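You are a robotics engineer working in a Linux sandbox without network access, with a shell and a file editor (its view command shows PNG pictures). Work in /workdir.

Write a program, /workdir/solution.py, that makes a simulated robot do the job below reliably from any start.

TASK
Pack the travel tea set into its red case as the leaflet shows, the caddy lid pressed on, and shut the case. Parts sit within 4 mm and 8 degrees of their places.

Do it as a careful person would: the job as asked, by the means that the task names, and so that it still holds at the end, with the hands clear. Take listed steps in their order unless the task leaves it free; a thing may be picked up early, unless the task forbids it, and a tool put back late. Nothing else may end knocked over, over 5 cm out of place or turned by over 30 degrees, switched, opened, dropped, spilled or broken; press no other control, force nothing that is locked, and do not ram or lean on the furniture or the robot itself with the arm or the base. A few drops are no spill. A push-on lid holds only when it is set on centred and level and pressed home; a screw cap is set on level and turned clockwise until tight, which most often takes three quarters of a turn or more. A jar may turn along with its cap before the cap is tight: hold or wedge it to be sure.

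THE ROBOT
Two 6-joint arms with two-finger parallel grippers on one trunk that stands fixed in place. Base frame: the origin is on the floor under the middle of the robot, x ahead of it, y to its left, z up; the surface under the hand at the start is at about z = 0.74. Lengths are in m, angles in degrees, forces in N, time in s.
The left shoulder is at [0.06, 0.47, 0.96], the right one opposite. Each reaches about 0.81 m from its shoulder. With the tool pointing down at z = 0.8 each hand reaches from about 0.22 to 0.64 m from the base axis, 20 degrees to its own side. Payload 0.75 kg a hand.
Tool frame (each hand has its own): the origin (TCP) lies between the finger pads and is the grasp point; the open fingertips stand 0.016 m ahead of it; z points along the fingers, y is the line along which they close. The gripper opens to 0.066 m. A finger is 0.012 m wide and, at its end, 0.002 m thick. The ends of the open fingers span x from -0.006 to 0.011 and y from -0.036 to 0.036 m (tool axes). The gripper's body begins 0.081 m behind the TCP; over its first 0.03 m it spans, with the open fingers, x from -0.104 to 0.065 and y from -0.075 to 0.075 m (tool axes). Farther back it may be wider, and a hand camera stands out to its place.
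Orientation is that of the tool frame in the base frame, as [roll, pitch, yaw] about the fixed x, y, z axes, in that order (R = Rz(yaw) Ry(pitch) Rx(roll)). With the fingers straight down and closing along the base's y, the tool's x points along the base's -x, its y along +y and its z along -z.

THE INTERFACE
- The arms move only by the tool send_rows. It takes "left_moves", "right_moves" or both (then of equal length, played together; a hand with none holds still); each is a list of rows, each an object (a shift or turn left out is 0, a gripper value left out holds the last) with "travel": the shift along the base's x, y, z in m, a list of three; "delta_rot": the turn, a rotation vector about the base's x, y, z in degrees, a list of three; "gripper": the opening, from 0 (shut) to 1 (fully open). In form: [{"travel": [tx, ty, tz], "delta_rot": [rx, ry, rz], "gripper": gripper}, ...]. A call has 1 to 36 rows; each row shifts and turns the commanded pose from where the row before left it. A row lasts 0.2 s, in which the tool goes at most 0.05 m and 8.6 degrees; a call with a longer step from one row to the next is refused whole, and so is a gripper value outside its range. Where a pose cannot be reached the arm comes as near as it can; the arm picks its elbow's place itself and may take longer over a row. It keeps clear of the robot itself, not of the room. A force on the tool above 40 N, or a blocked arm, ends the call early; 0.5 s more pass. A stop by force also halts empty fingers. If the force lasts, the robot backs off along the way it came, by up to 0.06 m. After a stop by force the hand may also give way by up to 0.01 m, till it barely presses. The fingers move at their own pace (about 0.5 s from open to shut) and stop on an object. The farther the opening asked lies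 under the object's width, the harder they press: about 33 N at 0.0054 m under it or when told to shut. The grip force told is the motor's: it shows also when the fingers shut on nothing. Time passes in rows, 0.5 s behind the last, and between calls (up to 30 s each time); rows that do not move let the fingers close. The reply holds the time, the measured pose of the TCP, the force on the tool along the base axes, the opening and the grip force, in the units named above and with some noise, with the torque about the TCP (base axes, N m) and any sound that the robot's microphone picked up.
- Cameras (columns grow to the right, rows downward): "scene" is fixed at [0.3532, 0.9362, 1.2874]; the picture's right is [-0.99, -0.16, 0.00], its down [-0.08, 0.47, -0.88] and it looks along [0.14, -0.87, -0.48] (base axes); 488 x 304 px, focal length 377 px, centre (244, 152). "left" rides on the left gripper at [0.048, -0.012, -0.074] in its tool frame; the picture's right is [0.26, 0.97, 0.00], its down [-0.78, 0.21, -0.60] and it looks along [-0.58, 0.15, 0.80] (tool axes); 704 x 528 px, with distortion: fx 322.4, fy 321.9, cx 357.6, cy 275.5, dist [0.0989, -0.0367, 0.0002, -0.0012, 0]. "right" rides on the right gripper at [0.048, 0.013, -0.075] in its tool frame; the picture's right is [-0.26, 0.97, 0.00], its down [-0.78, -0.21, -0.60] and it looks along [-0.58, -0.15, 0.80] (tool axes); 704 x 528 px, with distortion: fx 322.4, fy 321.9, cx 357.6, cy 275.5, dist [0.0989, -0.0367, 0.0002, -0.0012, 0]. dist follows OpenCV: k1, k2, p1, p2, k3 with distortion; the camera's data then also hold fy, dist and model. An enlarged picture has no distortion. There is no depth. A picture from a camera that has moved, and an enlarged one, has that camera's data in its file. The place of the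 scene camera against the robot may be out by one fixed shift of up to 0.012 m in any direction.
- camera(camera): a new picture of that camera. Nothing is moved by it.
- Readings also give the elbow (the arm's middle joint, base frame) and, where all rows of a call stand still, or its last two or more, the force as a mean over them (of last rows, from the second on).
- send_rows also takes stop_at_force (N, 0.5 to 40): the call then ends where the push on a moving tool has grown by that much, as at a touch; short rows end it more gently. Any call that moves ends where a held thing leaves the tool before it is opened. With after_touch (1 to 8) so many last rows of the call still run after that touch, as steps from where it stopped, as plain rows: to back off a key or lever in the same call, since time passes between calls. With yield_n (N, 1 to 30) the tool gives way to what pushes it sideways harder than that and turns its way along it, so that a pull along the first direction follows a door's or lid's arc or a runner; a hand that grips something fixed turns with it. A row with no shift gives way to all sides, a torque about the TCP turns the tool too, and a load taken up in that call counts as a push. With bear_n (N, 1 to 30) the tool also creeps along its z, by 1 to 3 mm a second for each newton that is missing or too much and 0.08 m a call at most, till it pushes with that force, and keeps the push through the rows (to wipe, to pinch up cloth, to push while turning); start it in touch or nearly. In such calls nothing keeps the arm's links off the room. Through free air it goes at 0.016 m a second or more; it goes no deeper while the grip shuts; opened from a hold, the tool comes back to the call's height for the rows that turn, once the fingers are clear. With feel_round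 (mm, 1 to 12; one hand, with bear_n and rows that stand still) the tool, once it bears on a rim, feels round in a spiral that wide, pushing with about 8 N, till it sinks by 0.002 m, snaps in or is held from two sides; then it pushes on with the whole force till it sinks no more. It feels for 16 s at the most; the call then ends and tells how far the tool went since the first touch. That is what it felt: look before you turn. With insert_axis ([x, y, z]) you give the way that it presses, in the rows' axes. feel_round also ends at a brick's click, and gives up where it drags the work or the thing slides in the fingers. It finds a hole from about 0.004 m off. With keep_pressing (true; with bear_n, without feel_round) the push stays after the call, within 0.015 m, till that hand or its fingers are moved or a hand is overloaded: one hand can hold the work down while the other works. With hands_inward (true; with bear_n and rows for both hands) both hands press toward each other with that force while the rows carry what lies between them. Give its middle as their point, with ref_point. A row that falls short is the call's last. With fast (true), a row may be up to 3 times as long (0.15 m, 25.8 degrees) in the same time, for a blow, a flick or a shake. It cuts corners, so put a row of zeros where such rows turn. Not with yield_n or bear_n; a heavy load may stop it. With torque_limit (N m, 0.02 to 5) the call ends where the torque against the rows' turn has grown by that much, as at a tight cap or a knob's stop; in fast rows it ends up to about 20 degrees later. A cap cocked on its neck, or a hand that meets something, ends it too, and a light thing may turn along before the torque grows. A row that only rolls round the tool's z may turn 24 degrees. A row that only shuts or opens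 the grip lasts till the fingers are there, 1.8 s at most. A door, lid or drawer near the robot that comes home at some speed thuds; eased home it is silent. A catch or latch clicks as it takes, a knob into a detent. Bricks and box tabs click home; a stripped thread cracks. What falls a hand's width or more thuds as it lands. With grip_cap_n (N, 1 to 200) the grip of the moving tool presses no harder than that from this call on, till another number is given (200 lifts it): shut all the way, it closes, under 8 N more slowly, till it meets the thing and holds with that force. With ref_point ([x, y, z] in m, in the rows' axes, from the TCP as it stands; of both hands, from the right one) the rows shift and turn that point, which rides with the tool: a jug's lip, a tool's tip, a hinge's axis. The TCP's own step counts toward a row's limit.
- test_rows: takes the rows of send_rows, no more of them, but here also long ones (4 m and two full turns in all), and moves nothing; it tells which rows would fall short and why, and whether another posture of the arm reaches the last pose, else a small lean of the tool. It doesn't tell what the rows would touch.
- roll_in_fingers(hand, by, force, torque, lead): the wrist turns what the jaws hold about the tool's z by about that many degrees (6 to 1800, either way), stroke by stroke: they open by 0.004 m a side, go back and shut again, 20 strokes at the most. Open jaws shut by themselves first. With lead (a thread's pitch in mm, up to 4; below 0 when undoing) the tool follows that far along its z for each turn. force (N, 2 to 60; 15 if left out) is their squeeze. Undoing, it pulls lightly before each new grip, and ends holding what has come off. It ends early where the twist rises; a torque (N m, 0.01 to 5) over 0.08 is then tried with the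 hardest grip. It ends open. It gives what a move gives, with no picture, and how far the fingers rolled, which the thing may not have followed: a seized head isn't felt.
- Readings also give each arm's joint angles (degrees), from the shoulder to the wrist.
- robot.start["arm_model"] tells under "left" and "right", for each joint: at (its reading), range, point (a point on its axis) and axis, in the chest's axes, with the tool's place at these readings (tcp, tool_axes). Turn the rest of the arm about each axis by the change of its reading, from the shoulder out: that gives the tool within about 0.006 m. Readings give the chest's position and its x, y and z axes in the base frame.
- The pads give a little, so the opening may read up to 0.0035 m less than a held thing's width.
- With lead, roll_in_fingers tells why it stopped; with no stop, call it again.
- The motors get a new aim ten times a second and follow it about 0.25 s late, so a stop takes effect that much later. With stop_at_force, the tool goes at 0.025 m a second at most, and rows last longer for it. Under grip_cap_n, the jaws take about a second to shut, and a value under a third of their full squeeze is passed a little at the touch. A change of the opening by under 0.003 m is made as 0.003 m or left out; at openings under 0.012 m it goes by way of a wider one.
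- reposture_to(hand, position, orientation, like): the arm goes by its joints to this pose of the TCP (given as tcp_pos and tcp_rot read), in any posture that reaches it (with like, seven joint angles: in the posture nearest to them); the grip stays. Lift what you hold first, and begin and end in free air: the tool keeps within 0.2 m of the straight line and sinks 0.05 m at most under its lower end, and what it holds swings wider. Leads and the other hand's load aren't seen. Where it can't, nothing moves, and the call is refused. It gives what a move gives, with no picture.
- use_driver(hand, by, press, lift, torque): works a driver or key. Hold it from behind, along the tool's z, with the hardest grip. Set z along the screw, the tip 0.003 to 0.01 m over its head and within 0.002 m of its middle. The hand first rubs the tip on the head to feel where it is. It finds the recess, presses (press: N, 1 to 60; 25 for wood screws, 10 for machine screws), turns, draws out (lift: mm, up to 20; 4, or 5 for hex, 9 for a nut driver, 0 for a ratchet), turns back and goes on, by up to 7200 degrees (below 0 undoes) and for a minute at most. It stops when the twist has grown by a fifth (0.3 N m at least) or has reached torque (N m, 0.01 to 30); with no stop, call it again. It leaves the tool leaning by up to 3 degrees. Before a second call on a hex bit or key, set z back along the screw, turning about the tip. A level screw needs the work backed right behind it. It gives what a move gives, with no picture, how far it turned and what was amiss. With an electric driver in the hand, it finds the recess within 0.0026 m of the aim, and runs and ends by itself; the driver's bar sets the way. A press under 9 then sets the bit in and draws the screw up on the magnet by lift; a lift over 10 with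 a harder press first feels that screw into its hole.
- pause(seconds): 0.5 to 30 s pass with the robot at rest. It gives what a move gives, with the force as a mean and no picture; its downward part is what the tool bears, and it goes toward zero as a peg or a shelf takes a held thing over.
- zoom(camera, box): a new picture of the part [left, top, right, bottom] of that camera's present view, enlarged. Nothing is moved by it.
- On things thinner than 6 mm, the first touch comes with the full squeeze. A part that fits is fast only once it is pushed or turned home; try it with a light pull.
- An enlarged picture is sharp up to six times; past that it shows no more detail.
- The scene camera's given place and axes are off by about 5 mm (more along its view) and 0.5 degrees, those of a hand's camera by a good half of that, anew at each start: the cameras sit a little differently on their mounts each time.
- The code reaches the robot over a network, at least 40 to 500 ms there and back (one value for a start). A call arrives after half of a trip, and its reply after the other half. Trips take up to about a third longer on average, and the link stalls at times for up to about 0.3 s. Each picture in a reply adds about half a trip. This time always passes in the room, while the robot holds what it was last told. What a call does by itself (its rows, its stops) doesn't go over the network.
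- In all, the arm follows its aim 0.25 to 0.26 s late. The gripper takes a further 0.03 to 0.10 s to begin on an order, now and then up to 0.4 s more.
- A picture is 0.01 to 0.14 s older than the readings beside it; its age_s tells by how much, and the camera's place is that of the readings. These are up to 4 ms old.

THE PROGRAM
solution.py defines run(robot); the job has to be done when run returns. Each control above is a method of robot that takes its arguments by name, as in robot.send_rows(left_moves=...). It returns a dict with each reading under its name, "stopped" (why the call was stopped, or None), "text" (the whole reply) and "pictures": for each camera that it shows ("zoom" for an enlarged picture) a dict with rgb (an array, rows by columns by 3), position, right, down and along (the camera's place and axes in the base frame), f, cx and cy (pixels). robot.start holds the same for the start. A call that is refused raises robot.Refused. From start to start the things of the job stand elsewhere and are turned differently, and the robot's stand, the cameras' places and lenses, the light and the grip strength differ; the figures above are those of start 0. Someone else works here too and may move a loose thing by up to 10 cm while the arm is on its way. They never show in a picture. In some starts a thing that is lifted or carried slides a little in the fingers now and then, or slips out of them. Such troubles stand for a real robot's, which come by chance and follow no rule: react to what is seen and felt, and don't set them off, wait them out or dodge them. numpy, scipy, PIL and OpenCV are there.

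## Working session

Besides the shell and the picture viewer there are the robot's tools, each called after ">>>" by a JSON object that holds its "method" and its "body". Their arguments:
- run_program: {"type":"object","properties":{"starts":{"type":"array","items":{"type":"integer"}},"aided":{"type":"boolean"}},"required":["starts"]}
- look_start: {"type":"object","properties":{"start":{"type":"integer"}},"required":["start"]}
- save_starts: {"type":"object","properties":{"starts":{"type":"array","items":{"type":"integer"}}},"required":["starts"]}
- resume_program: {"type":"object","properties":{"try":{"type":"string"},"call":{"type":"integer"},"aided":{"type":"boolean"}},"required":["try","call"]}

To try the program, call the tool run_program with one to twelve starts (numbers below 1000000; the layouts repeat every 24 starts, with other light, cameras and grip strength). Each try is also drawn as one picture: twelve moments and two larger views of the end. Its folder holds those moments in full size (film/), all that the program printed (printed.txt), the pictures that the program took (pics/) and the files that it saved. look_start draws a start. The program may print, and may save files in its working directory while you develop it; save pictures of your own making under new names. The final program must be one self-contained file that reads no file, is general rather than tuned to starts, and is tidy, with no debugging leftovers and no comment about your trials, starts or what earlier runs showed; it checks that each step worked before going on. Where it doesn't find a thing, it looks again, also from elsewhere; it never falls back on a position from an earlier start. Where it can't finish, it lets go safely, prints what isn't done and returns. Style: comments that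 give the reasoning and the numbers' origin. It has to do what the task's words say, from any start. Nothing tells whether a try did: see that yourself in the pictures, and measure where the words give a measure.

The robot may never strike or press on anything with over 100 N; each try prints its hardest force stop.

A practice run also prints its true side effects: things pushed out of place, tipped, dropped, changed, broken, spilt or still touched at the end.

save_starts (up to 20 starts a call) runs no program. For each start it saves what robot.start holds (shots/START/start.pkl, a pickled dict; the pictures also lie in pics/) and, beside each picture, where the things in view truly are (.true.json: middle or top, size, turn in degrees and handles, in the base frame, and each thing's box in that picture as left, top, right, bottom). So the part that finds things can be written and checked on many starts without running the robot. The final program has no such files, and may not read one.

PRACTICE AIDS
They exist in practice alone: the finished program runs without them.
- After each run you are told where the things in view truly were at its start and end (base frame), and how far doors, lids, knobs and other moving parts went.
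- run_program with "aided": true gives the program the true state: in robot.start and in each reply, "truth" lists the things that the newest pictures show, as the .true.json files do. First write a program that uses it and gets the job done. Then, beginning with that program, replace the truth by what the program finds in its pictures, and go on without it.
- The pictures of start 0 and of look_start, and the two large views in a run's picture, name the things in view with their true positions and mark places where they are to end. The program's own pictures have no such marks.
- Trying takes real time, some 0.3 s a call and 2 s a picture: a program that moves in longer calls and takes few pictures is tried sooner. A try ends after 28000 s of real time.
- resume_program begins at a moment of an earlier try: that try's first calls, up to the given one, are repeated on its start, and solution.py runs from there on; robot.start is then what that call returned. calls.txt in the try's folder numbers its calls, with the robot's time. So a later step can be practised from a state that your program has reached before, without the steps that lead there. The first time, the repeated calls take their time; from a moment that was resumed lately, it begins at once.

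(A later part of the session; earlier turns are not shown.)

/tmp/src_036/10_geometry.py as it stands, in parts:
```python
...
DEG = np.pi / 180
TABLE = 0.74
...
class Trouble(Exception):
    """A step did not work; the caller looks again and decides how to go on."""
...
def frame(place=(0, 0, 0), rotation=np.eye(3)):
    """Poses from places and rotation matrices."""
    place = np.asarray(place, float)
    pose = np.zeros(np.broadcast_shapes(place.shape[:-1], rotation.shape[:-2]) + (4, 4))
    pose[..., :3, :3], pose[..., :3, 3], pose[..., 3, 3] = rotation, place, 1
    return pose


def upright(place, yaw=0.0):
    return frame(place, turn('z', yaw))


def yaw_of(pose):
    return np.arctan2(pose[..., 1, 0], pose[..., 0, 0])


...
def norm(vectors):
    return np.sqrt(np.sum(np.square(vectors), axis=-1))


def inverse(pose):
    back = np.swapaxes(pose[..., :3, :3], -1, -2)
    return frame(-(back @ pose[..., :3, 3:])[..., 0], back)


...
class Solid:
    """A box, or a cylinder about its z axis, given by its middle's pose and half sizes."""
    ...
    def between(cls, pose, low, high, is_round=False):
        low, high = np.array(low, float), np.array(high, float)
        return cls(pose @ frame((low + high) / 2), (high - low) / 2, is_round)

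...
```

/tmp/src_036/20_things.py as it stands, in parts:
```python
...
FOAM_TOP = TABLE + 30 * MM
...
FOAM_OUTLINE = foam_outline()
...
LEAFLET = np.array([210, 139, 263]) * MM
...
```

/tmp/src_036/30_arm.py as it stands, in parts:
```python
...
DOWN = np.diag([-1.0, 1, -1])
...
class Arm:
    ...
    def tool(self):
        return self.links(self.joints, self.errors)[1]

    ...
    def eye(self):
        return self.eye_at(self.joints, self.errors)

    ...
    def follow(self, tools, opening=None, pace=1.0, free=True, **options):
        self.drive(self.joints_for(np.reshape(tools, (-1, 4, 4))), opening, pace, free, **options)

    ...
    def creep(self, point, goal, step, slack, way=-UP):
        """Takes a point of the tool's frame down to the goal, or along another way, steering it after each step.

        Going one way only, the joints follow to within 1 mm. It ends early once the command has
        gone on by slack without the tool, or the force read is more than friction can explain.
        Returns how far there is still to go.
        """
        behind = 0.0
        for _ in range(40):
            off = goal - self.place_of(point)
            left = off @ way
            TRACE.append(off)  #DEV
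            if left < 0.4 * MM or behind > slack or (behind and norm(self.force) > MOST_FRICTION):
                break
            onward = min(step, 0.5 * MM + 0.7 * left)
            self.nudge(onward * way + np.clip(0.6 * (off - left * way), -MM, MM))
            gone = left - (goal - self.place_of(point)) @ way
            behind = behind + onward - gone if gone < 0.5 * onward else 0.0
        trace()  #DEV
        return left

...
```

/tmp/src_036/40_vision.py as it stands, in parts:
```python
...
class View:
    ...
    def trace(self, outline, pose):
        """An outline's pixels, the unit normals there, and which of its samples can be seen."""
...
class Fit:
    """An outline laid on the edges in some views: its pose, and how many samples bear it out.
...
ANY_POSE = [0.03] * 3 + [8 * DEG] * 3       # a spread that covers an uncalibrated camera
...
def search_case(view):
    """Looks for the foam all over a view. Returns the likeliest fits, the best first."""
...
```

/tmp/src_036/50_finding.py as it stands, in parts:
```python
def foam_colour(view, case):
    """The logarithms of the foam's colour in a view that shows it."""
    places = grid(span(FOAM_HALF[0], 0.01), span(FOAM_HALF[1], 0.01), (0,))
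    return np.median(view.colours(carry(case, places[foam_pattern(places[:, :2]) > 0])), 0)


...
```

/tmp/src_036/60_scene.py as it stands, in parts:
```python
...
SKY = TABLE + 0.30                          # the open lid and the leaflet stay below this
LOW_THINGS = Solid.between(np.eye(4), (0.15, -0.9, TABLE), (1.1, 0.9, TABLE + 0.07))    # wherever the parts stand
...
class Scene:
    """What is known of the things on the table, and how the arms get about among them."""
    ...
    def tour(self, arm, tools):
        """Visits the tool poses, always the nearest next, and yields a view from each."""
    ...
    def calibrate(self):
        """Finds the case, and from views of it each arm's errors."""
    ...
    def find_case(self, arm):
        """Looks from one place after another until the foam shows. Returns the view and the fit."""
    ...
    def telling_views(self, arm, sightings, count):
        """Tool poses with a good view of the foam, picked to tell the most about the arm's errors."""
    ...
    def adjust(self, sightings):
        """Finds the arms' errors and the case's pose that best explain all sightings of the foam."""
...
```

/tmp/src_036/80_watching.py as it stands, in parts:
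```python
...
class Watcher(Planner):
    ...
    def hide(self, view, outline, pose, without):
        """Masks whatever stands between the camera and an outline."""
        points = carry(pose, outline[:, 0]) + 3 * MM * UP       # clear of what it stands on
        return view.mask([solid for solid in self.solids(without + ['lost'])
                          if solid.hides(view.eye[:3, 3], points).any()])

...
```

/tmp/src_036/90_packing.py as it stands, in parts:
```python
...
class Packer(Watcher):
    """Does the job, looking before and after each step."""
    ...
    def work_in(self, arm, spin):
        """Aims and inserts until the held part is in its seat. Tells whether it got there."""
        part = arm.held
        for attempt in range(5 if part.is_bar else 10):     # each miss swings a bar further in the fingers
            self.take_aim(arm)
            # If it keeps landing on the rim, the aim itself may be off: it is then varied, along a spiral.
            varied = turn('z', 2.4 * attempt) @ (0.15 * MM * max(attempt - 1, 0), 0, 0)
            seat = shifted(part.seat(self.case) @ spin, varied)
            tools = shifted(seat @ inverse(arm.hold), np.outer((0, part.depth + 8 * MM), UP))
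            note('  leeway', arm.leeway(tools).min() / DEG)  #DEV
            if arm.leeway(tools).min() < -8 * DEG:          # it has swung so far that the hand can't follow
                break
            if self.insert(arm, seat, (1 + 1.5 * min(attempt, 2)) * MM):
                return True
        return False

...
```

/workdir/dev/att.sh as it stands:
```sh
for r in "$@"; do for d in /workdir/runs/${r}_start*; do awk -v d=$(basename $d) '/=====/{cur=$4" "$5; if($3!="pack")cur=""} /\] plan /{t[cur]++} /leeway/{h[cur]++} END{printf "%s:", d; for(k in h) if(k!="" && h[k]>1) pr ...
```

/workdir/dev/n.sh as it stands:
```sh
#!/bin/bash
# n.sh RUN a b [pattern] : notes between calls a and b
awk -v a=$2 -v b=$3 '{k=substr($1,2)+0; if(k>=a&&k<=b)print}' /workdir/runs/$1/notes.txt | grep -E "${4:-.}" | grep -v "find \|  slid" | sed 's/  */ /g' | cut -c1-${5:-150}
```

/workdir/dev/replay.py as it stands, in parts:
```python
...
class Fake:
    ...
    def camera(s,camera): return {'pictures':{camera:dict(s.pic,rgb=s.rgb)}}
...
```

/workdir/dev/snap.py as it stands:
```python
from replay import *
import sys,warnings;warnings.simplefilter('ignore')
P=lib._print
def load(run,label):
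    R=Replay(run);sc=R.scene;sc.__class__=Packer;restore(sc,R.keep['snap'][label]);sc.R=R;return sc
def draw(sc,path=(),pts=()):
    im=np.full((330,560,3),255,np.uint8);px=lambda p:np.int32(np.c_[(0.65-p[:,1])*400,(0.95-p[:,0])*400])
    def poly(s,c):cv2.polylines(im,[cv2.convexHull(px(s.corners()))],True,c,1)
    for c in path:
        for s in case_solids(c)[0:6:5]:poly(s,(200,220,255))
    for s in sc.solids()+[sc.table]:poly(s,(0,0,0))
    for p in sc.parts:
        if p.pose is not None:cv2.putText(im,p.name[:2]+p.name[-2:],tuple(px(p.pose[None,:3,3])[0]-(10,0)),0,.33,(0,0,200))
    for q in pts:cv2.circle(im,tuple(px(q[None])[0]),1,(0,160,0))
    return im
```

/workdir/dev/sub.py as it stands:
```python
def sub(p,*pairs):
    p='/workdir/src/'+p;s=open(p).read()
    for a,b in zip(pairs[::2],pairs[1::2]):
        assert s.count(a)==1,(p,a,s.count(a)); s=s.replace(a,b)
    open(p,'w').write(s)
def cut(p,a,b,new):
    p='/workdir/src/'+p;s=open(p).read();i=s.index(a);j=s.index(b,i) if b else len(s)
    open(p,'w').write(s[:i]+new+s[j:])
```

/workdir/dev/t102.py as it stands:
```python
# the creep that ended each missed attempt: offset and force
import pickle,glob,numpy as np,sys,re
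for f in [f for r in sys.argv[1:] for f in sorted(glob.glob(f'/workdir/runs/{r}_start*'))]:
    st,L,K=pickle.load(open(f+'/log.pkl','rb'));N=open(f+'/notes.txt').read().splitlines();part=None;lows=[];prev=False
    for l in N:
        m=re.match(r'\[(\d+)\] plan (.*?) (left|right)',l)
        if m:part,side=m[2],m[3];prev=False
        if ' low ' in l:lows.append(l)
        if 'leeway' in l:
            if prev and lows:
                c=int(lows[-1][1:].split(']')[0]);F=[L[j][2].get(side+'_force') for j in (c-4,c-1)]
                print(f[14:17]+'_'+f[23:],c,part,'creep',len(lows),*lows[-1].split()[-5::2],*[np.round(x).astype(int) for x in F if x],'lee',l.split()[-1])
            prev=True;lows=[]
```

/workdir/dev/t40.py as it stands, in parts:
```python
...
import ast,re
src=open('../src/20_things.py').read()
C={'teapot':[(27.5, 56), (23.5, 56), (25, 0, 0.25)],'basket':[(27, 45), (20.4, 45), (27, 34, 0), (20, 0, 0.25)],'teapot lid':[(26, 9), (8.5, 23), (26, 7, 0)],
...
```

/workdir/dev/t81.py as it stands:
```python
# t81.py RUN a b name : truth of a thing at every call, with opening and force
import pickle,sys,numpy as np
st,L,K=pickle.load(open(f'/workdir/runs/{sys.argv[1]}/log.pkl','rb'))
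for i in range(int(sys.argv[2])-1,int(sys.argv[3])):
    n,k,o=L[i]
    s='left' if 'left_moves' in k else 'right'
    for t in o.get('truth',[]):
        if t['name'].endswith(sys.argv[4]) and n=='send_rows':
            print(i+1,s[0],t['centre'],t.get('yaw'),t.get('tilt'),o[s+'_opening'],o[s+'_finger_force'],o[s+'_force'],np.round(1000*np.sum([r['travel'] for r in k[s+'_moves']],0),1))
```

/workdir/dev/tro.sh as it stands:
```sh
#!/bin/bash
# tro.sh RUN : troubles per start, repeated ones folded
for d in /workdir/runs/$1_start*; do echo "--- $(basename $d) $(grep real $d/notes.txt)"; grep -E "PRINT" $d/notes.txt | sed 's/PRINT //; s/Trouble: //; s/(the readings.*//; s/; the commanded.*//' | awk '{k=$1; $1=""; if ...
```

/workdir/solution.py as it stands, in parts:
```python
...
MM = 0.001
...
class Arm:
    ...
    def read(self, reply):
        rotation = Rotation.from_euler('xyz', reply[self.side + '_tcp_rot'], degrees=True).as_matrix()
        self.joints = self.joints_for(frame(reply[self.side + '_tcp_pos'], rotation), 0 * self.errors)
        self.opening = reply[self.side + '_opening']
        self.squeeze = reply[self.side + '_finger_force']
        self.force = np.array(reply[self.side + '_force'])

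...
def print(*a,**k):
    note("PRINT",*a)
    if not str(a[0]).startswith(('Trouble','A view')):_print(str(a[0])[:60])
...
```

```bash
cd /workdir/dev; python3 - <<'E'
from sub import sub
sub('30_arm.py',
'''            behind = behind + onward - gone if gone < 0.5 * onward else 0.0
''','''            # Lowering reads as about 4 N. Well below that, a step has only begun to take up the friction.
            is_stuck = gone < 0.5 * onward and self.force @ way < -2
            behind = behind + onward - gone if is_stuck else 0.0
''')
sub('90_packing.py','''(1 + 1.5 * min(attempt, 2)) * MM''','''(1 + 0.7 * attempt) * MM''')
E
cd ..; python3 dev/build.py; sed -n '/def creep/,/def touch_down/p' solution.py
```

```text
2628 lines
    def creep(self, point, goal, step, slack, way=-UP):
        """Takes a point of the tool's frame down to the goal, or along another way, steering it after each step.

        Going one way only, the joints follow to within 1 mm. It ends early once the command has
        gone on by slack without the tool, or the force read is more than friction can explain.
        Returns how far there is still to go.
        """
        behind = 0.0
        for _ in range(40):
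            off = goal - self.place_of(point)
            left = off @ way
            TRACE.append(off)  #DEV
            if left < 0.4 * MM or behind > slack or (behind and norm(self.force) > MOST_FRICTION):
                break
            onward = min(step, 0.5 * MM + 0.7 * left)
            self.nudge(onward * way + np.clip(0.6 * (off - left * way), -MM, MM))
            gone = left - (goal - self.place_of(point)) @ way
            # Lowering reads as about 4 N. Well below that, a step has only begun to take up the friction.
            is_stuck = gone < 0.5 * onward and self.force @ way < -2
            behind = behind + onward - gone if is_stuck else 0.0
        trace()  #DEV
        return left

    def touch_down(self, point, goal):
```

>>> {"method": "run_program", "body": {"starts": [87,90], "aided": true}}

```text
start 87: the program ran to its end; ended at 1322 s after 877 calls; force stops 1, the hardest at 40 N; side effects: none; picture: runs/038_start87/film.png
truly, at the start (base frame, m): tea case middle [0.504, -0.048, 0.756], turned 94.0 degrees; clay teapot middle [0.29, -0.391, 0.769], turned -92.0 degrees; infuser basket middle [0.576, 0.382, 0.762], turned -84.0 degrees; porcelain jug middle [0.322, 0.373, 0.774], turned 149.0 degrees; brass strainer middle [0.587, -0.282, 0.752], turned 61.0 degrees; small tea caddy middle [0.412, 0.337, 0.77], turned 10.0 degrees; caddy stopper middle [0.484, 0.298, 0.75], turned 158.0 degrees; small tea cup middle [0.355, 0.219, 0.758], turned 151.0 degrees; small tea cup middle [0.501, 0.408, 0.758], turned 80.0 degrees; small tea cup middle [0.563, -0.391, 0.758], turned -30.0 degrees; small tea cup middle [0.376, -0.536, 0.758], turned 155.0 degrees; bamboo tongs middle [0.604, 0.201, 0.748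], turned 102.0 degrees; caddy lid middle [0.275, -0.54, 0.756], turned 54.0 degrees; tea case lid middle [0.311, -0.063, 0.874], turned to 102.0 degrees (shut 0.0, open 102.0)
truly, at the end (base frame, m): tea case middle [0.377, -0.044, 0.756], turned -101.0 degrees; clay teapot middle [0.445, 0.042, 0.783], turned -101.0 degrees; infuser basket middle [0.453, 0.041, 0.798], turned -122.0 degrees; teapot lid middle [0.452, 0.042, 0.826], turned -102.0 degrees; porcelain jug middle [0.43, -0.048, 0.787], turned -102.0 degrees; brass strainer middle [0.436, -0.049, 0.818], turned 9.0 degrees; small tea caddy middle [0.418, -0.137, 0.784], turned 65.0 degrees; small tea cup middle [0.32, 0.004, 0.772], turned 130.0 degrees; small tea cup middle [0.335, 0.075, 0.772], turned 31.0 degrees; small tea cup middle [0.307, -0.068, 0.772], turned 24.0 degrees; bamboo tongs middle [0.385, 0.014, 0.771], turned -101.0 degrees; bamboo scoop middle [0.357, -0.132, 0.771], turned 79.0 degrees; caddy lid middle [0.418, -0.137, 0.818], turned -7.0 degrees; tea case lid middle [0.374, -0.043, 0.829], turned to -0.0 degrees (shut 0.0, open 102.0)
truly, parts that move: tea case lid turns from 0 (shut) to 102 (open) degrees: 102 at the start, -0 to 102 on the way, -0 at the end
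The tea set is packed and the case is shut.

start 90: the program ran to its end; ended at 1161 s after 829 calls; force stops 0; side effects: none; picture: runs/038_start90/film.png
truly, at the start (base frame, m): tea case middle [0.478, 0.0, 0.756], turned -97.0 degrees; clay teapot middle [0.32, -0.269, 0.769], turned 27.0 degrees; infuser basket middle [0.632, 0.248, 0.762], turned -21.0 degrees; teapot lid middle [0.4, -0.499, 0.752], turned -39.0 degrees; porcelain jug middle [0.37, 0.253, 0.774], turned -127.0 degrees; brass strainer middle [0.726, -0.321, 0.752], turned 128.0 degrees; small tea caddy middle [0.35, 0.361, 0.77], turned -102.0 degrees; caddy stopper middle [0.386, 0.493, 0.75], turned -123.0 degrees; small tea cup middle [0.465, 0.271, 0.758], turned -79.0 degrees; small tea cup middle [0.551, 0.26, 0.758], turned -178.0 degrees; small tea cup middle [0.485, -0.255, 0.758], turned -109.0 degrees; small tea cup middle [0.678, -0.228, 0.758], turned 142.0 degrees; bamboo tongs middle [0.607, 0.384, 0.748], turned 131.0 degrees; bamboo scoop middle [0.488, -0.365, 0.748], turned -22.0 degrees; caddy lid middle [0.395, -0.367, 0.756], turned -72.0 degrees; tea case lid middle [0.67, -0.022, 0.874], turned to 102.0 degrees (shut 0.0, open 102.0)
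truly, at the end (base frame, m): tea case middle [0.48, 0.002, 0.756], turned -97.0 degrees; clay teapot middle [0.543, 0.093, 0.783], turned -99.0 degrees; infuser basket middle [0.551, 0.092, 0.798], turned -39.0 degrees; teapot lid middle [0.552, 0.092, 0.826], turned 137.0 degrees; porcelain jug middle [0.533, 0.0, 0.787], turned -97.0 degrees; brass strainer middle [0.539, 0.0, 0.818], turned 160.0 degrees; small tea caddy middle [0.528, -0.089, 0.784], turned -154.0 degrees; small tea cup middle [0.43, 0.116, 0.772], turned -103.0 degrees; small tea cup middle [0.42, 0.045, 0.772], turned 154.0 degrees; small tea cup middle [0.405, -0.097, 0.772], turned -93.0 degrees; bamboo tongs middle [0.484, 0.06, 0.771], turned -97.0 degrees; bamboo scoop middle [0.468, -0.087, 0.771], turned 83.0 degrees; caddy lid middle [0.528, -0.089, 0.818], turned -89.0 degrees
truly, parts that move: tea case lid turns from 0 (shut) to 102 (open) degrees: 102 at the start, -0 to 102 on the way, -0 at the end
The tea set is packed and the case is shut.
```

```bash
cd /workdir; dev/tro.sh 038 130 | grep -v "is packed"; dev/att.sh 038; python3 dev/t102.py 038; grep -h -B3 STOPPED runs/038_*/notes.txt | cut -c1-110; cd dev; python3 fin.py 038; grep -h " low " ../runs/038_*/notes.txt | awk '$3>15' | sed 's/  */ /g' | cut -c1-150; grep -h aside ../runs/038_*/notes.txt | tr '\n' ' '
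```

```text
--- 038_start87 [877] real 1657.28 cpu 232.10 
[193]  the left arm: stopped in row 5 (left hand): the force on the tool passed its limit at 40 N x1
--- 038_start90 [829] real 1410.24 cpu 165.66 
038_start87:
038_start90:
[183]     low 5 0.7,7.2,-0.4 1.2,6.5,3.2 3.9,2.9,9.8 2.6,1.4,8.5 1.3,-0.8,7.5 
[187]     low 5 0.9,-1.8,14.1 -0.3,-0.5,7.3 -0.0,-0.8,5.2 -0.0,-0.7,2.8 0.3,-0.2,0.0 
[192] settle 2 [0.06,0.4,-2.] 
[193] STOPPED stopped in row 5 (left hand): the force on the tool passed its limit at 40 N (the readings are f
038_87 14 parts; worst scoop 1.6 mm, jug 1 deg calls 877 snap click takes 16 troubles 1
038_90 14 parts; worst scoop 3.3 mm, teapot 2 deg calls 829 snap click takes 16 troubles 0
[169] low way 73 -2.00 
[210] low way 2 -2.70 
[262] low way 38 -2.00 
[307] low way 22 -3.11 
[336] low way 46 -1.86 
[385] low way 26 0.47 
[430] low way 40 -0.44 
[466] low way 64 -1.22 
[506] low way 37 -1.05 
[549] low way 53 -2.00 
[587] low way 43 -2.49 
[642] low way 62 1.48 
[697] low way 31 -2.00 
[732] low way 19 -1.00 
[769] low way 35 -2.00 
[804] low way 42 -1.29 
[92] low way 75 -2.00 
[147] low way 35 -2.00 
[207] low way 45 -1.36 
[241] low way 36 -2.00 
[292] low way 12 1.77 
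[325] low 19 0.4,-0.5,2.3 1.5,-0.9,2.0 1.8,-1.1,1.9 1.7,-1.1,1.7 1.7,-1.0,1.2 1.9,-1.0,1.3 1.9,-1.0,1.3 
[343] low way 73 -2.25 
[383] low way 28 -1.54 
[427] low way 26 -0.05 
[469] low way 25 -4.00 
[503] low way 18 -1.10 
[538] low way 64 0.54 
[599] low way 28 -1.00 
[650] low way 13 -1.14 
[688] low way 18 -1.37 
[728] low way 23 -2.00 
[763] low way 14 1.40 
[317] aside [0.02,-0.33,0.03]  [220] aside [1.01,2.32,-0.46]  [480] aside [0.43,-1.24,-0.31]  
```

```bash
cd /workdir/dev; cat t92.py | head -20; python3 t92.py 030 033 035 036 037 038; python3 t81.py 038_start90 140 200 scoop | tail -7 | cut -c1-60; ./n.sh 038_start90 150 195 "scoop" 100; ./n.sh 038_start90 780 829 "scoop" 100
```

```text
# end offsets per part in the case frame over runs
from snap import *
import collections
R=collections.defaultdict(list)
for f in [f for r in sys.argv[1:] for f in sorted(glob.glob(f'/workdir/runs/{r}_start*'))]:
    if 'is packed' not in open(f+'/notes.txt').read():continue
    st,L,K=pickle.load(open(f+'/log.pkl','rb'));parts=tea_set();res=collections.defaultdict(list);a=K['marks']['inspect']
    for n,k,o in L[a-60:]:
        T=o.get('truth',[]);tc=[t for t in T if t['name']=='tea case']
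        if not tc:continue
        case=upright((*tc[0]['centre'][:2],.77),tc[0]['yaw']*DEG)
        for t in T:
            if t['name'] not in KIND:continue
            c=upright(t['centre'],t['yaw']*DEG)@frame((0,{'clay teapot':.007,'porcelain jug':.005}.get(t['name'],0),0))
            p=min((p for p in parts if p.kind==KIND[t['name']]),key=lambda p:norm((p.seat(case)-c)[:2,3]))
            off=(inverse(p.seat(case))@c)[:3,3]-p.height/2*UP
            if norm(off)<.008:res[p.name].append(off/MM)
    for k,v in res.items():R[k].append(np.mean(np.unique(np.round(v[-120:],2),axis=0),0))
for k,v in R.items():
    v=np.array(v);P('%-11s'%k,len(v),'mean',np.round(v.mean(0),1),'sd',np.round(v.std(0),1),'worst',np.round(np.sort(norm(v[:,:2]))[-3:],1))
teapot      36 mean [-0.1  0.4  0.5] sd [0.4 0.3 0. ] worst [1.  1.  1.1]
basket      36 mean [-0.5  0.7 -0.5] sd [0.8 0.7 0. ] worst [1.9 2.  2.3]
teapot lid  36 mean [-0.6  0.9  0.2] sd [1.3 1.  0. ] worst [2.6 2.6 3. ]
jug         36 mean [-0.2  0.2  0. ] sd [0.7 0.7 0. ] worst [1.4 1.5 1.6]
strainer    36 mean [-0.3  0.6  0. ] sd [0.8 0.8 0. ] worst [2.1 2.1 2.5]
caddy       36 mean [-0.   0.4  0. ] sd [0.6 0.7 0. ] worst [1.4 1.6 2.2]
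stopper     36 mean [-0.   0.7 -0.5] sd [0.7 0.9 0. ] worst [2.1 2.4 2.6]
cup 1       36 mean [-0.1  0.5  0. ] sd [0.7 0.6 0. ] worst [1.6 1.8 1.9]
cup 2       36 mean [0.1 0.2 0. ] sd [0.6 0.6 0. ] worst [1.1 1.7 1.7]
tongs       36 mean [-0.   0.9  0. ] sd [0.9 0.7 0. ] worst [2.  2.2 2.3]
scoop       36 mean [0.5 1.2 0. ] sd [0.6 1.4 0. ] worst [2.8 3.  3.7]
caddy lid   36 mean [-0.   0.4  0. ] sd [0.6 0.7 0. ] worst [1.4 1.6 2.2]
cup 3       36 mean [0.3 0.1 1.3] sd [0.7 0.8 0.4] worst [1.7 1.9 2.2]
cup 4       36 mean [0.3 0.1 1.2] sd [0.7 0.7 0.4] worst [1.7 1.7 1.9]
192 r [0.468, -0.088, 0.771] 83.0 3 0.0655 0.1 [2.1, 2.8, -1
194 r [0.468, -0.088, 0.771] 83.0 3 0.0655 0.1 [6.8, 3.4, -1
196 r [0.468, -0.088, 0.771] 83.0 3 0.0655 0.1 [-3.2, -1.8, 
197 r [0.468, -0.088, 0.771] 83.0 3 0.0655 0.1 [-1.6, -1.0, 
198 r [0.468, -0.088, 0.771] 83.0 3 0.0655 0.1 [1.3, 1.3, 4.
199 r [0.468, -0.088, 0.771] 83.0 3 0.0655 0.1 [1.2, 1.0, 5.
200 r [0.468, -0.088, 0.771] 83.0 3 0.0655 0.1 [2.2, 0.6, 4.
[193] see scoop 257/306 [-0.5,2.4,0.,0.,-0.,180.] 
[193] above scoop 0.60 179.95 83.04 [83.] 
[791] see scoop 164/250 [-1.,2.6,-0.,0.,-0.,180.] 
[791] inspected scoop 0.70 True 
```

```bash
cd /workdir; rm -rf /tmp/src_038; cp -r src /tmp/src_038; cat dev/build.py; python3 dev/build.py final; grep -nE "DEV|note\(|mark\(|shown\(|TRACE|truth|pickle|open\(|\.load|imread|imwrite|noted" solution.py; awk 'length>120{print FILENAME": "FNR": "length}' solution.py; sed -n 1,60p solution.py; python3 - <<'E'
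import ast,builtins,re
s=open('/workdir/solution.py').read();t=ast.parse(s)
defs={n.name for n in ast.walk(t) if isinstance(n,(ast.FunctionDef,ast.ClassDef))}|{x.id for n in t.body if isinstance(n,ast.Assign) for x in ast.walk(n) if isinstance(x,ast.Name) and isinstance(x.ctx,ast.Store)}|{(a.asname or a.name) for n in t.body if isinstance(n,(ast.Import,ast.ImportFrom)) for a in n.names}
used={n.id for n in ast.walk(t) if isinstance(n,ast.Name) and isinstance(n.ctx,ast.Load)}|{n.attr for n in ast.walk(t) if isinstance(n,ast.Attribute) and isinstance(n.ctx,ast.Load)}
print('unused',defs-used)
print('unread attrs',{n.attr for n in ast.walk(t) if isinstance(n,ast.Attribute) and isinstance(n.ctx,ast.Store)}-used)
stored={n.id for n in ast.walk(t) if isinstance(n,ast.Name) and isinstance(n.ctx,ast.Store)}|{n.arg for n in ast.walk(t) if isinstance(n,ast.arg)}|{n.name for n in ast.walk(t) if isinstance(n,ast.ExceptHandler)}
print('undefined',{n.id for n in ast.walk(t) if isinstance(n,ast.Name)}-stored-defs-set(dir(builtins)))
E
```

```text
#!/usr/bin/env python3
# build.py [final | experiment-file]
import glob,sys
src=''.join(open(f).read() for f in sorted(glob.glob('/workdir/src/[0-9]*.py')))
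if sys.argv[1:]==['final']:
    src=''.join(l for l in src.splitlines(True) if '#DEV' not in l).rstrip()+'\n'
else:
    src+=open('/workdir/dev/devhead.py').read()
    open('/workdir/dev/lib.py','w').write(src)
    if sys.argv[1:]:src+=open(sys.argv[1]).read()
    src+='\n_run=run\ndef run(robot): dev_run(_run,robot)\n'
open('/workdir/solution.py','w').write(src);compile(src,'solution.py','exec');print(len(src.splitlines()),'lines')
2524 lines
solution.py: 262: 121
solution.py: 354: 122
solution.py: 407: 125
solution.py: 436: 124
solution.py: 1653: 122
solution.py: 2339: 123
solution.py: 2343: 122
solution.py: 2356: 121
"""Packs the travel tea set into its case in the leaflet's order and shuts the case.

The arms' readings are several degrees off, while the seats leave about 1 mm of
play. So each arm first calibrates itself on the case's foam, whose cut-outs make
a good target. Parts are found by their colour and their rims, and each is seen
again just before it is gripped, in the fingers above its seat, and once released.

Lengths are in m and angles in radians. A pose is a 4 x 4 matrix in the base frame.
"""
import contextlib
import copy
import functools

import cv2
import numpy as np
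from scipy.optimize import least_squares
from scipy.sparse.csgraph import dijkstra
from scipy.spatial import cKDTree
from scipy.spatial.transform import Rotation

MM = 0.001
DEG = np.pi / 180
TABLE = 0.74
UP = np.array([0.0, 0.0, 1.0])


class Trouble(Exception):
    """A step did not work; the caller looks again and decides how to go on."""


# ---------------------------------------------------------------- poses

def turn(axis, angle):
    """Rotation matrices about the axis 'x', 'y' or 'z', for one angle or many."""
    angle = np.asarray(angle, float)
    k = 'xyz'.index(axis)
    i, j = (k + 1) % 3, (k + 2) % 3
    matrix = np.zeros(angle.shape + (3, 3))
    matrix[..., k, k] = 1
    matrix[..., i, i] = matrix[..., j, j] = np.cos(angle)
    matrix[..., j, i] = np.sin(angle)
    matrix[..., i, j] = -np.sin(angle)
    return matrix


def frame(place=(0, 0, 0), rotation=np.eye(3)):
    """Poses from places and rotation matrices."""
    place = np.asarray(place, float)
    pose = np.zeros(np.broadcast_shapes(place.shape[:-1], rotation.shape[:-2]) + (4, 4))
    pose[..., :3, :3], pose[..., :3, 3], pose[..., 3, 3] = rotation, place, 1
    return pose


def upright(place, yaw=0.0):
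    return frame(place, turn('z', yaw))


def yaw_of(pose):
    return np.arctan2(pose[..., 1, 0], pose[..., 0, 0])

unused {'__init__', 'run'}
unread attrs set()
undefined set()
```

```bash
cd /workdir; for n in 262 354 407 436 1653 2339 2343 2356; do sed -n ${n}p solution.py; done; sed -n 208,417p src/60_scene.py | grep -v "#DEV"
```

```text
    return Solid.between(sheet, (-LEAFLET[0] - 0.01, -0.01, -0.15), (LEAFLET[0] + 0.01, norm(LEAFLET[1:]) + 0.01, 0.005))
    """A spout toward -y: its end face, and both sides, which only stand out from the pot if seen from above or behind."""
    caddy_lid = Part('caddy lid', [(25, 32)], [(25.2, 30.7), (16, 32), (13, 32), (25.2, 0, 0)], (20, 50), 12, 0.4, caddy, 48)
MOST_TRIM = np.array([1.5, 1.7, 3, 1.5, 2, 1.5]) * DEG     # a greater lead would press with over 20 N on what is in the way
        if isinstance(part, Toppled):       # it is only to be stood up, which takes a grip that the standing part has too
        for cup, pose in zip(cups, sorted((cup.pose for cup in cups), key=lambda pose: (inverse(self.case) @ pose)[0, 3])):
        """Looks at what shows of the packed parts, the top of each stack and the spouts, for any that is out of place."""
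                seen = [self.hide(view, part.spout, part.pose, [part]).trace(part.spout, part.pose)[2] for view in views]

    def park(self, arm):
        """Draws the hand back to before its own shoulder."""
        tools = frame(grid((arm.shoulder[0] + 0.24,), (arm.shoulder[1],), (TABLE + 0.18, SKY + 0.04)), DOWN)
        low_is_free = arm.clearance(tools, self.solids(), arm.opening)[0] > 0.03
        self.busy = arm
        arm.follow(self.route(arm, tools[0 if low_is_free else 1], arm.opening))

    # -- choosing where to look from

    def viewpoints(self, arm, targets, distances, count=500):
        """Random reachable and free tool poses from which the camera points at one of the targets."""
        uniform = self.random.uniform
        targets = targets[self.random.integers(len(targets), size=count)]
        heading = np.arctan2(*(targets - arm.shoulder).T[1::-1]) + uniform(-110, 110, count) * DEG
        rotations = tool_rotation(heading, uniform(-30, 35, count) * DEG, uniform(-30, 30, count) * DEG)
        # The picture is free of the fingers above its middle.
        sight = carry(inverse(arm.tool) @ arm.eye, uniform(*distances, (count, 1)) * [0, -0.28, 0.96])
        tools = frame(targets - (rotations @ sight[..., None])[..., 0], rotations)
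        tools = tools[(arm.leeway(tools) > 4 * DEG) & (tools[:, 2, 3] > TABLE + 0.06) & (tools[:, 0, 3] > 0.2)]
        return tools[arm.clearance(tools, self.solids(without=[arm.held]), FULL_OPEN, loaded=True) > 30 * MM]

    def sight_of(self, arm, tools, points):
        """For each tool pose and point, 0 if it is hidden, else the sine of the view's steepness."""
        eyes = tools @ inverse(arm.tool) @ arm.eye
        free = arm.lens.free_of(finger_bodies(arm))
        free = cv2.erode(free, np.ones((25, 25), np.uint8), borderValue=0)
        seen = sample(free, arm.lens.pixels(carry(inverse(eyes), points))) > 0
        if self.case is not None:
            lid = Solid.between(lid_pose(self.case, self.lid_angle), (-CASE_HALF[0], -2 * CASE_HALF[1], 0),
                                (CASE_HALF[0], 0, LID_DEPTH))
            seen &= ~lid.hides(eyes[:, None, :3, 3], points)
        rays = eyes[:, None, :3, 3] - points
        return seen * rays[..., 2] / norm(rays)

    def tour(self, arm, tools):
        """Visits the tool poses, always the nearest next, and yields a view from each."""
        tools = list(tools)
        while tools:
            ways = [np.abs(arm.joints_for(tool) - arm.joints).max() for tool in tools]
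            try:
                self.travel(arm, tools.pop(int(np.argmin(ways))), None if arm.held else FULL_OPEN)
            except Trouble as trouble:
                print('A view is left out:', trouble)
                continue
            view = View(arm)
            yield view.mask(case_solids(self.case, self.lid_angle)[1:] + (arm.held.solids() if arm.held else []))

    def scan(self, arm, points, count, distances, earlier=()):
        """Up to count views that, with the earlier ones, show each point twice or more, steeply."""
        def worth_of(who, poses):
            ranges = norm((poses @ inverse(who.tool) @ who.eye)[:, None, :3, 3] - points)
            return self.sight_of(who, poses, points) ** 2 * np.minimum(1, 0.35 / ranges)

        tools = self.viewpoints(arm, points, distances, 2500) if len(points) else []
        if len(tools) == 0:
            return []
        eyes, worth = (tools @ inverse(arm.tool) @ arm.eye)[:, :3, 3], worth_of(arm, tools)
        # Views that need little twist of the wrist are quicker to reach.
        ease = 1 - 0.12 * np.abs(arm.joints_for(tools)[:, 5] - arm.joints[5])
        covered, chosen = sum((worth_of(view.arm, view.tool[None])[0] for view in earlier), np.zeros(len(points))), []
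        for _ in range(count):
            chosen.append(int(np.argmax(ease * (worth @ np.exp(-2 * covered)))))
            covered += worth[chosen[-1]]
            ease = ease * np.minimum(1, norm(eyes - eyes[chosen[-1]]) / 0.07)   # apart, they give depth
        return list(self.tour(arm, tools[sorted(set(chosen))]))

    # -- finding things

    def look_round(self, earlier):
        """Views of the whole table from both hands, most of all of what the earlier ones missed."""
        points = grid(np.arange(0.22, 0.82, 0.035), span(0.65, 0.035), (TABLE + 0.02,))
        points = points[case_solids(self.case)[0].distance(points) > 0.01]
        return [view for arm in self.arms[::-1]
                for view in self.scan(arm, points[arm.outward * (points[:, 1] - self.case[1, 3]) > -0.03],
                                      7, (0.25, 0.5), earlier)]

    def survey(self):
        """Finds the table's edges, the leaflet and all parts."""
        views = []
        for _ in range(4):
            views += self.look_round(views)
            self.table, leaflet = search_table(views), search_leaflet(views)
            self.identify(views, Chart((0.18, -0.75), (0.9, 0.7), 1.5 * MM))
            missing = [part.name for part in self.parts if part.pose is None]
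            if leaflet is not None:
                self.fixtures = [leaflet_solid(leaflet)] + [LOW_THINGS] * bool(missing)
                if not missing:
                    return
        raise Trouble('not found: ' + ', '.join(missing or ['leaflet']))

    def identify(self, views, chart, floors=(TABLE,)):
        """Gives each part whose place isn't known the likeliest find that nothing else takes up."""
        def is_free(pose):
            taken = case_solids(self.case)[:int(pose[2, 3] < TABLE + 9 * MM)] + [
                solid for part in self.parts if part.pose is not None for solid in part.solids()]
            return all(solid.distance(pose[:3, 3] + 0.01 * UP) > 7 * MM for solid in taken)

        kinds = {part.kind: part for part in self.parts if part.pose is None}
        guesses = [guess for floor in floors for guess in search_parts(views, kinds.values(), chart, floor)
                   if is_free(guess[2])]
        finds = []
        for score, part, pose in sorted(guesses, key=lambda guess: -guess[0]):
            fit = fit_standing(views, part, pose)
            if len(floors) > 1 and len(finds) < 5 and fit.share < 0.6:
                askew = fit_askew(views[:3], part, part.edges(), fit.pose)
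                fit = askew if askew.share > max(1.3 * fit.share, 0.5) else fit
            if fit.share > 0.4:             # the wood's grain alone bears out about a third of any outline
                finds.append((score * fit.share, part.kind, fit.pose))
        for score, kind, pose in sorted(finds, key=lambda find: -find[0]):
            wanted = [part for part in self.parts if part.kind == kind and part.pose is None]
            if wanted and score > 0.1 and is_free(pose):
                wanted[0].seen_at(pose)

    # -- calibration

    def calibrate(self):
        """Finds the case, and from views of it each arm's errors."""
        sightings = []
        for arm in self.arms:
            if arm.tool[2, 3] < SKY + 0.04:
                arm.follow(frame((*arm.tool[:2, 3], SKY + 0.05), DOWN))
        for arm in self.arms:
            view, fit = self.find_case(arm)
            self.case = upright((*fit.pose[:2, 3], FOAM_TOP), yaw_of(fit.pose))
            sightings.append((arm, view.joints, inverse(view.eye) @ fit.pose))
            self.adjust(sightings)
            whites = [foam_colour(view, fit.pose)]
            # Of tall things only the leaflet is left, which stands behind the parts.
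            self.fixtures = [LOW_THINGS, Solid.between(np.eye(4), (0.62, -0.9, TABLE), (1.1, 0.9, SKY - 0.03))]
            for _ in range(4):
                missing = 11 - sum(sighting[0] is arm for sighting in sightings)
                for view in self.tour(arm, self.telling_views(arm, sightings, min(missing, 7))):
                    fit = Fit([view], FOAM_OUTLINE, self.case, ANY_POSE, (10, 8, 5, 3, 3), signed=True)
                    if fit.share < 0.8:
                        fit = search_case(view)[0]
                    if fit.hits > 150 and fit.share > 0.7:
                        sightings.append((arm, view.joints, inverse(view.eye) @ fit.pose))
                        self.adjust(sightings)
                        whites.append(foam_colour(view, fit.pose))
            arm.white = np.median(whites, 0)
            if len(whites) < 6:
                raise Trouble(f'the {arm.side} hand cannot see the case well enough')

    def find_case(self, arm):
        """Looks from one place after another until the foam shows. Returns the view and the fit."""
        targets = grid(np.arange(0.35, 0.7, 0.05), span(0.25, 0.05), (FOAM_TOP,))
        for attempt in range(12):
            view = View(arm)
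            fit = search_case(view)[0]
            # Turned end for end, the outline still finds the border, but no more than a third of its edges.
            if fit.hits > 170 and fit.share > 0.5:
                return view, fit
            if self.case is not None and attempt < 4:
                wanted = carry(self.case, FOAM_OUTLINE[::4, 0])
            else:
                wanted = targets[norm(targets - targets[self.random.integers(len(targets))]) < 0.25]
            tools = self.viewpoints(arm, wanted, (0.3, 0.55), 1500)
            if len(tools):
                self.travel(arm, tools[np.argmax(self.sight_of(arm, tools, wanted).sum(1))])
        raise Trouble('the case is nowhere to be seen')

    def telling_views(self, arm, sightings, count):
        """Tool poses with a good view of the foam, picked to tell the most about the arm's errors."""
        if count <= 0:
            return []
        edges = carry(self.case, FOAM_OUTLINE[::4, 0])
        tools = self.viewpoints(arm, (edges + 2 * self.case[:3, 3]) / 3, (0.17, 0.48), 4000)
        sight = self.sight_of(arm, tools, edges)
        tools = tools[np.argsort(-np.minimum(sight, 0.7).mean(1))[:max(len(tools) // 3, 20)]]
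        known = [joints for who, joints, _ in sightings if who is arm]
        joints = np.r_[known, arm.joints_for(tools)]
        seen_as = inverse(arm.eye_at(joints, arm.errors)) @ self.case
        slopes = np.stack([as_six(inverse(self.case) @ arm.eye_at(joints, arm.errors + 0.01 * change) @ seen_as)
                           for change in np.diag(ERROR_SPREAD)], 1) / (0.01 * SIGHTING_NOISE)
        gains = slopes @ np.swapaxes(slopes, 1, 2)
        information = np.eye(len(ERROR_SPREAD)) + gains[:len(known)].sum(0)
        chosen = []
        for _ in range(min(count, len(tools))):
            chosen.append(int(np.argmax(np.linalg.slogdet(information + gains[len(known):])[1])))
            information = information + gains[len(known) + chosen[-1]]
        return tools[sorted(set(chosen))]

    def adjust(self, sightings):
        """Finds the arms' errors and the case's pose that best explain all sightings of the foam."""
        size = len(ERROR_SPREAD)

        def misfit(values):
            case = upright((*values[-3:-1], FOAM_TOP), values[-1])
            gaps = []
            for arm, errors in zip(self.arms, values[:-3].reshape(2, size)):
                gaps.append(errors / ERROR_SPREAD)
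                own = [sighting[1:] for sighting in sightings if sighting[0] is arm]
                if own:
                    joints, seen_as = map(np.array, zip(*own))
                    gaps.append(np.ravel(as_six(inverse(case) @ arm.eye_at(joints, errors) @ seen_as)
                                         / SIGHTING_NOISE))
                    # The fingertips are known to lie within some millimetres of their reading.
                    true, read = (arm.links(joints[0], share * errors)[1][:3, 3] for share in (1, 0))
                    gaps.append((true - read) / (7 * MM))
            return np.concatenate(gaps)

        start = np.r_[self.arms[0].errors, self.arms[1].errors, self.case[:2, 3], yaw_of(self.case)]
        result = least_squares(misfit, start, x_scale=np.r_[ERROR_SPREAD, ERROR_SPREAD, 0.01, 0.01, 0.05],
                               loss='soft_l1', f_scale=3, max_nfev=25)
        self.arms[0].errors, self.arms[1].errors = result.x[:-3].reshape(2, size)
        self.case = upright((*result.x[-3:-1], FOAM_TOP), result.x[-1])
```

```bash
cd /workdir; grep -n "#DEV" src/60_scene.py | cut -c1-170 | tail -6; for d in runs/03[0-8]_start*; do grep -E "\] (adjust|calib)" $d/notes.txt | tail -1 | cut -c1-60; done | head -50 | tr '\n' ';'; grep -l "the case is not where" runs/0[23]*/notes.txt
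```

```text
154:                    note('explored', k, len(stations))  #DEV
180:            note('low way', len(stations), lack(stations) / MM)  #DEV
317:            note('find', part.kind, score, fit.share, fit.pose[:3, 3] / MM, tilt_of(fit.pose) / DEG)  #DEV
322:                note('taken', kind, score)  #DEV
417:        if len(sightings) % 11 == 0: note('adjust', len(sightings), rms=np.sqrt(np.mean(result.fun ** 2)), case=result.x[-3:] / [MM, MM, DEG])  #DEV
[48] adjust 22 rms=0.67 case=[498.29,6.79,-85.96];[48] adjust 22 rms=0.96 case=[449.31,-133.66,-74.66];[49] adjust 22 rms=0.73 case=[459.78,-109.54,-89.83];[48] adjust 22 rms=0.94 case=[394.24,-53.16,-89.15];[49] adjust 22 rms=0.80 case=[386.48,-64.37,-90.53];[49] adjust 22 rms=1.19 case=[387.36,-75.87,-93.29];[55] adjust 22 rms=1.00 case=[635.09,-120.71,99.68];[48] adjust 22 rms=0.69 case=[483.6,-2.27,-96.8];[48] adjust 22 rms=1.02 case=[459.68,-110.79,-89.97];[48] adjust 22 rms=0.74 case=[429.12,-64.03,-89.22];[49] adjust 22 rms=0.76 case=[421.67,-22.13,-80.91];[48] adjust 22 rms=0.94 case=[436.15,1.31,-97.88];[48] adjust 22 rms=0.86 case=[414.38,-59.32,-89.64];[49] adjust 22 rms=0.77 case=[386.38,-64.39,-90.55];[48] adjust 22 rms=0.72 case=[483.34,-2.38,-96.8];[49] adjust 22 rms=0.75 case=[421.68,-22.18,-80.91];[48] adjust 22 rms=0.95 case=[394.51,-53.2,-89.15];[49] adjust 22 rms=0.75 case=[386.51,-64.37,-90.53];[48] adjust 22 rms=0.99 case=[432.79,-105.1,-95.62];[48] adjust 22 rms=0.83 case=[488.77,-229.51,-86.92];[48] adjust 22 rms=0.75 case=[497.97,7.01,-85.94];[49] adjust 22 rms=0.76 case=[420.58,-9.4,-83.42];[48] adjust 22 rms=0.80 case=[414.34,-59.48,-89.67];[48] adjust 22 rms=0.66 case=[509.41,-37.58,-85.8];[49] adjust 22 rms=0.71 case=[464.25,-3.97,-87.53];[48] adjust 22 rms=0.74 case=[479.29,-17.21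,-94.44];[48] adjust 22 rms=1.29 case=[449.16,-133.14,-74.64];[48] adjust 22 rms=1.00 case=[427.58,-64.46,-88.76];[48] adjust 22 rms=0.68 case=[459.7,-109.6,-89.82];[47] adjust 22 rms=0.97 case=[394.28,-52.83,-89.13];[48] adjust 22 rms=0.78 case=[414.47,-59.45,-89.68];[49] adjust 22 rms=0.74 case=[464.19,-4.02,-87.52];[48] adjust 22 rms=0.94 case=[432.96,-105.07,-95.63];[49] adjust 22 rms=0.81 case=[464.16,-4.14,-87.54];[47] adjust 22 rms=1.24 case=[386.47,-64.55,-90.48];[47] adjust 22 rms=0.75 case=[464.42,-3.91,-87.54];[48] adjust 22 rms=0.72 case=[389.99,-58.15,-93.93];[47] adjust 22 rms=0.71 case=[630.17,-87.2,178.72];[48] adjust 22 rms=1.01 case=[496.61,-46.37,94.44];[49] adjust 22 rms=1.17 case=[387.68,-76.01,-93.28];[54] adjust 22 rms=1.02 case=[635.34,-121.7,99.55];[49] adjust 22 rms=0.81 case=[483.14,-2.53,-96.79];[49] adjust 22 rms=0.86 case=[459.35,-110.83,-90.];[48] adjust 22 rms=0.74 case=[429.05,-63.95,-89.18];[48] adjust 22 rms=0.94 case=[376.09,-63.96,-86.17];[49] adjust 22 rms=0.82 case=[421.78,-21.72,-80.78];[48] adjust 22 rms=0.82 case=[436.03,1.26,-97.89];[48] adjust 22 rms=0.90 case=[432.86,-105.02,-95.59];[48] adjust 22 rms=1.11 case=[495.89,-46.12,94.49];[49] adjust 22 rms=0.81 case=[483.8,-1.98,-96.81];runs/025_start18/notes.txt
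runs/026_start33/notes.txt
runs/030_start35/notes.txt
runs/037_start69/notes.txt
```

```bash
cd /workdir/dev; python3 - <<'E'
from sub import sub,cut
cut('60_scene.py','    def calibrate(self):','    def find_case(self, arm):','''    def calibrate(self):
        """Finds the case, and from views of it each arm's errors."""
        for arm in self.arms:
            if arm.tool[2, 3] < SKY + 0.04:
                arm.follow(frame((*arm.tool[:2, 3], SKY + 0.05), DOWN))
        for _ in range(3):
            sightings = []
            for arm in self.arms:
                self.sight_case(arm, sightings)
            if self.adjust(sightings) < 2:  # else the case may have been moved between them
                return
            for arm in self.arms:
                arm.errors = 0 * arm.errors
        raise Trouble('the views of the case do not agree')

    def sight_case(self, arm, sightings):
        """Adds to the sightings those of one arm, each as its joint angles and the case's pose in its camera."""
        view, fit = self.find_case(arm)
        self.case = upright((*fit.pose[:2, 3], FOAM_TOP), yaw_of(fit.pose))
        sightings.append((arm, view.joints, inverse(view.eye) @ fit.pose))
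        self.adjust(sightings)
        whites = [foam_colour(view, fit.pose)]
        # Of tall things only the leaflet is left, which stands behind the parts.
        self.fixtures = [LOW_THINGS, Solid.between(np.eye(4), (0.62, -0.9, TABLE), (1.1, 0.9, SKY - 0.03))]
        for _ in range(4):
            for view in self.tour(arm, self.telling_views(arm, sightings, min(11 - len(whites), 7))):
                fit = Fit([view], FOAM_OUTLINE, self.case, ANY_POSE, (10, 8, 5, 3, 3), signed=True)
                if fit.share < 0.8:
                    fit = search_case(view)[0]
                if fit.hits > 150 and fit.share > 0.7:
                    sightings.append((arm, view.joints, inverse(view.eye) @ fit.pose))
                    self.adjust(sightings)
                    whites.append(foam_colour(view, fit.pose))
        arm.white = np.median(whites, 0)
        if len(whites) < 6:
            raise Trouble(f'the {arm.side} hand cannot see the case well enough')

''')
sub('60_scene.py',
'''        """Finds the arms' errors and the case's pose that best explain all sightings of the foam."""
''','''        """Finds the arms' errors and the case's pose that best explain all sightings of the foam.

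        Returns what stays unexplained, as a multiple of a sighting's noise.
        """
''',
'''        self.case = upright((*result.x[-3:-1], FOAM_TOP), result.x[-1])
''','''        self.case = upright((*result.x[-3:-1], FOAM_TOP), result.x[-1])
''',
'''case=result.x[-3:] / [MM, MM, DEG])  #DEV
''','''case=result.x[-3:] / [MM, MM, DEG])  #DEV
        return np.sqrt(np.mean(result.fun ** 2))
''')
sub('20_things.py',
'''    return Solid.between(sheet, (-LEAFLET[0] - 0.01, -0.01, -0.15), (LEAFLET[0] + 0.01, norm(LEAFLET[1:]) + 0.01, 0.005))
''','''    half_width = LEAFLET[0] + 0.01
    return Solid.between(sheet, (-half_width, -0.01, -0.15), (half_width, norm(LEAFLET[1:]) + 0.01, 0.005))
''',
'''its end face, and both sides, which only stand out from the pot if seen from above or behind."""''','''its end face and its sides, which stand out from the pot only from above or behind."""''',
'''(25.2, 0, 0)], (20, 50), 12, 0.4, caddy, 48)''','''(25.2, 0, 0)],
                     (20, 50), 12, 0.4, caddy, 48)''')
sub('30_arm.py','''# a greater lead would press with over 20 N on what is in the way''','''# more would press on an obstacle with over 20 N''')
sub('70_planning.py','''# it is only to be stood up, which takes a grip that the standing part has too''','''# it is only to be stood up, in a grip that the standing part has too''')
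sub('90_packing.py',
'''        for cup, pose in zip(cups, sorted((cup.pose for cup in cups), key=lambda pose: (inverse(self.case) @ pose)[0, 3])):
''','''        poses = sorted((cup.pose for cup in cups), key=lambda pose: (inverse(self.case) @ pose)[0, 3])
        for cup, pose in zip(cups, poses):
''',
'''"""Looks at what shows of the packed parts, the top of each stack and the spouts, for any that is out of place."""''','''"""Looks for packed parts that are out of place, by what shows: the top of each stack, and the spouts."""''',
'''                seen = [self.hide(view, part.spout, part.pose, [part]).trace(part.spout, part.pose)[2] for view in views]
''','''                seen = [self.hide(view, part.spout, part.pose, [part]).trace(part.spout, part.pose)[2]
                        for view in views]
''')
E
cat > x15.py <<'E'

_adj=Scene.adjust;_N=[]
def _adjust(s,g):
    r=_adj(s,g)
    if len(g)==22:
        _N.append(1)
        if len(_N)==2:return 5
    return r
Scene.adjust=_adjust
Packer.do_job=lambda s:s.calibrate()
E
cd ..; python3 dev/build.py dev/x15.py
```

```text
2655 lines
```

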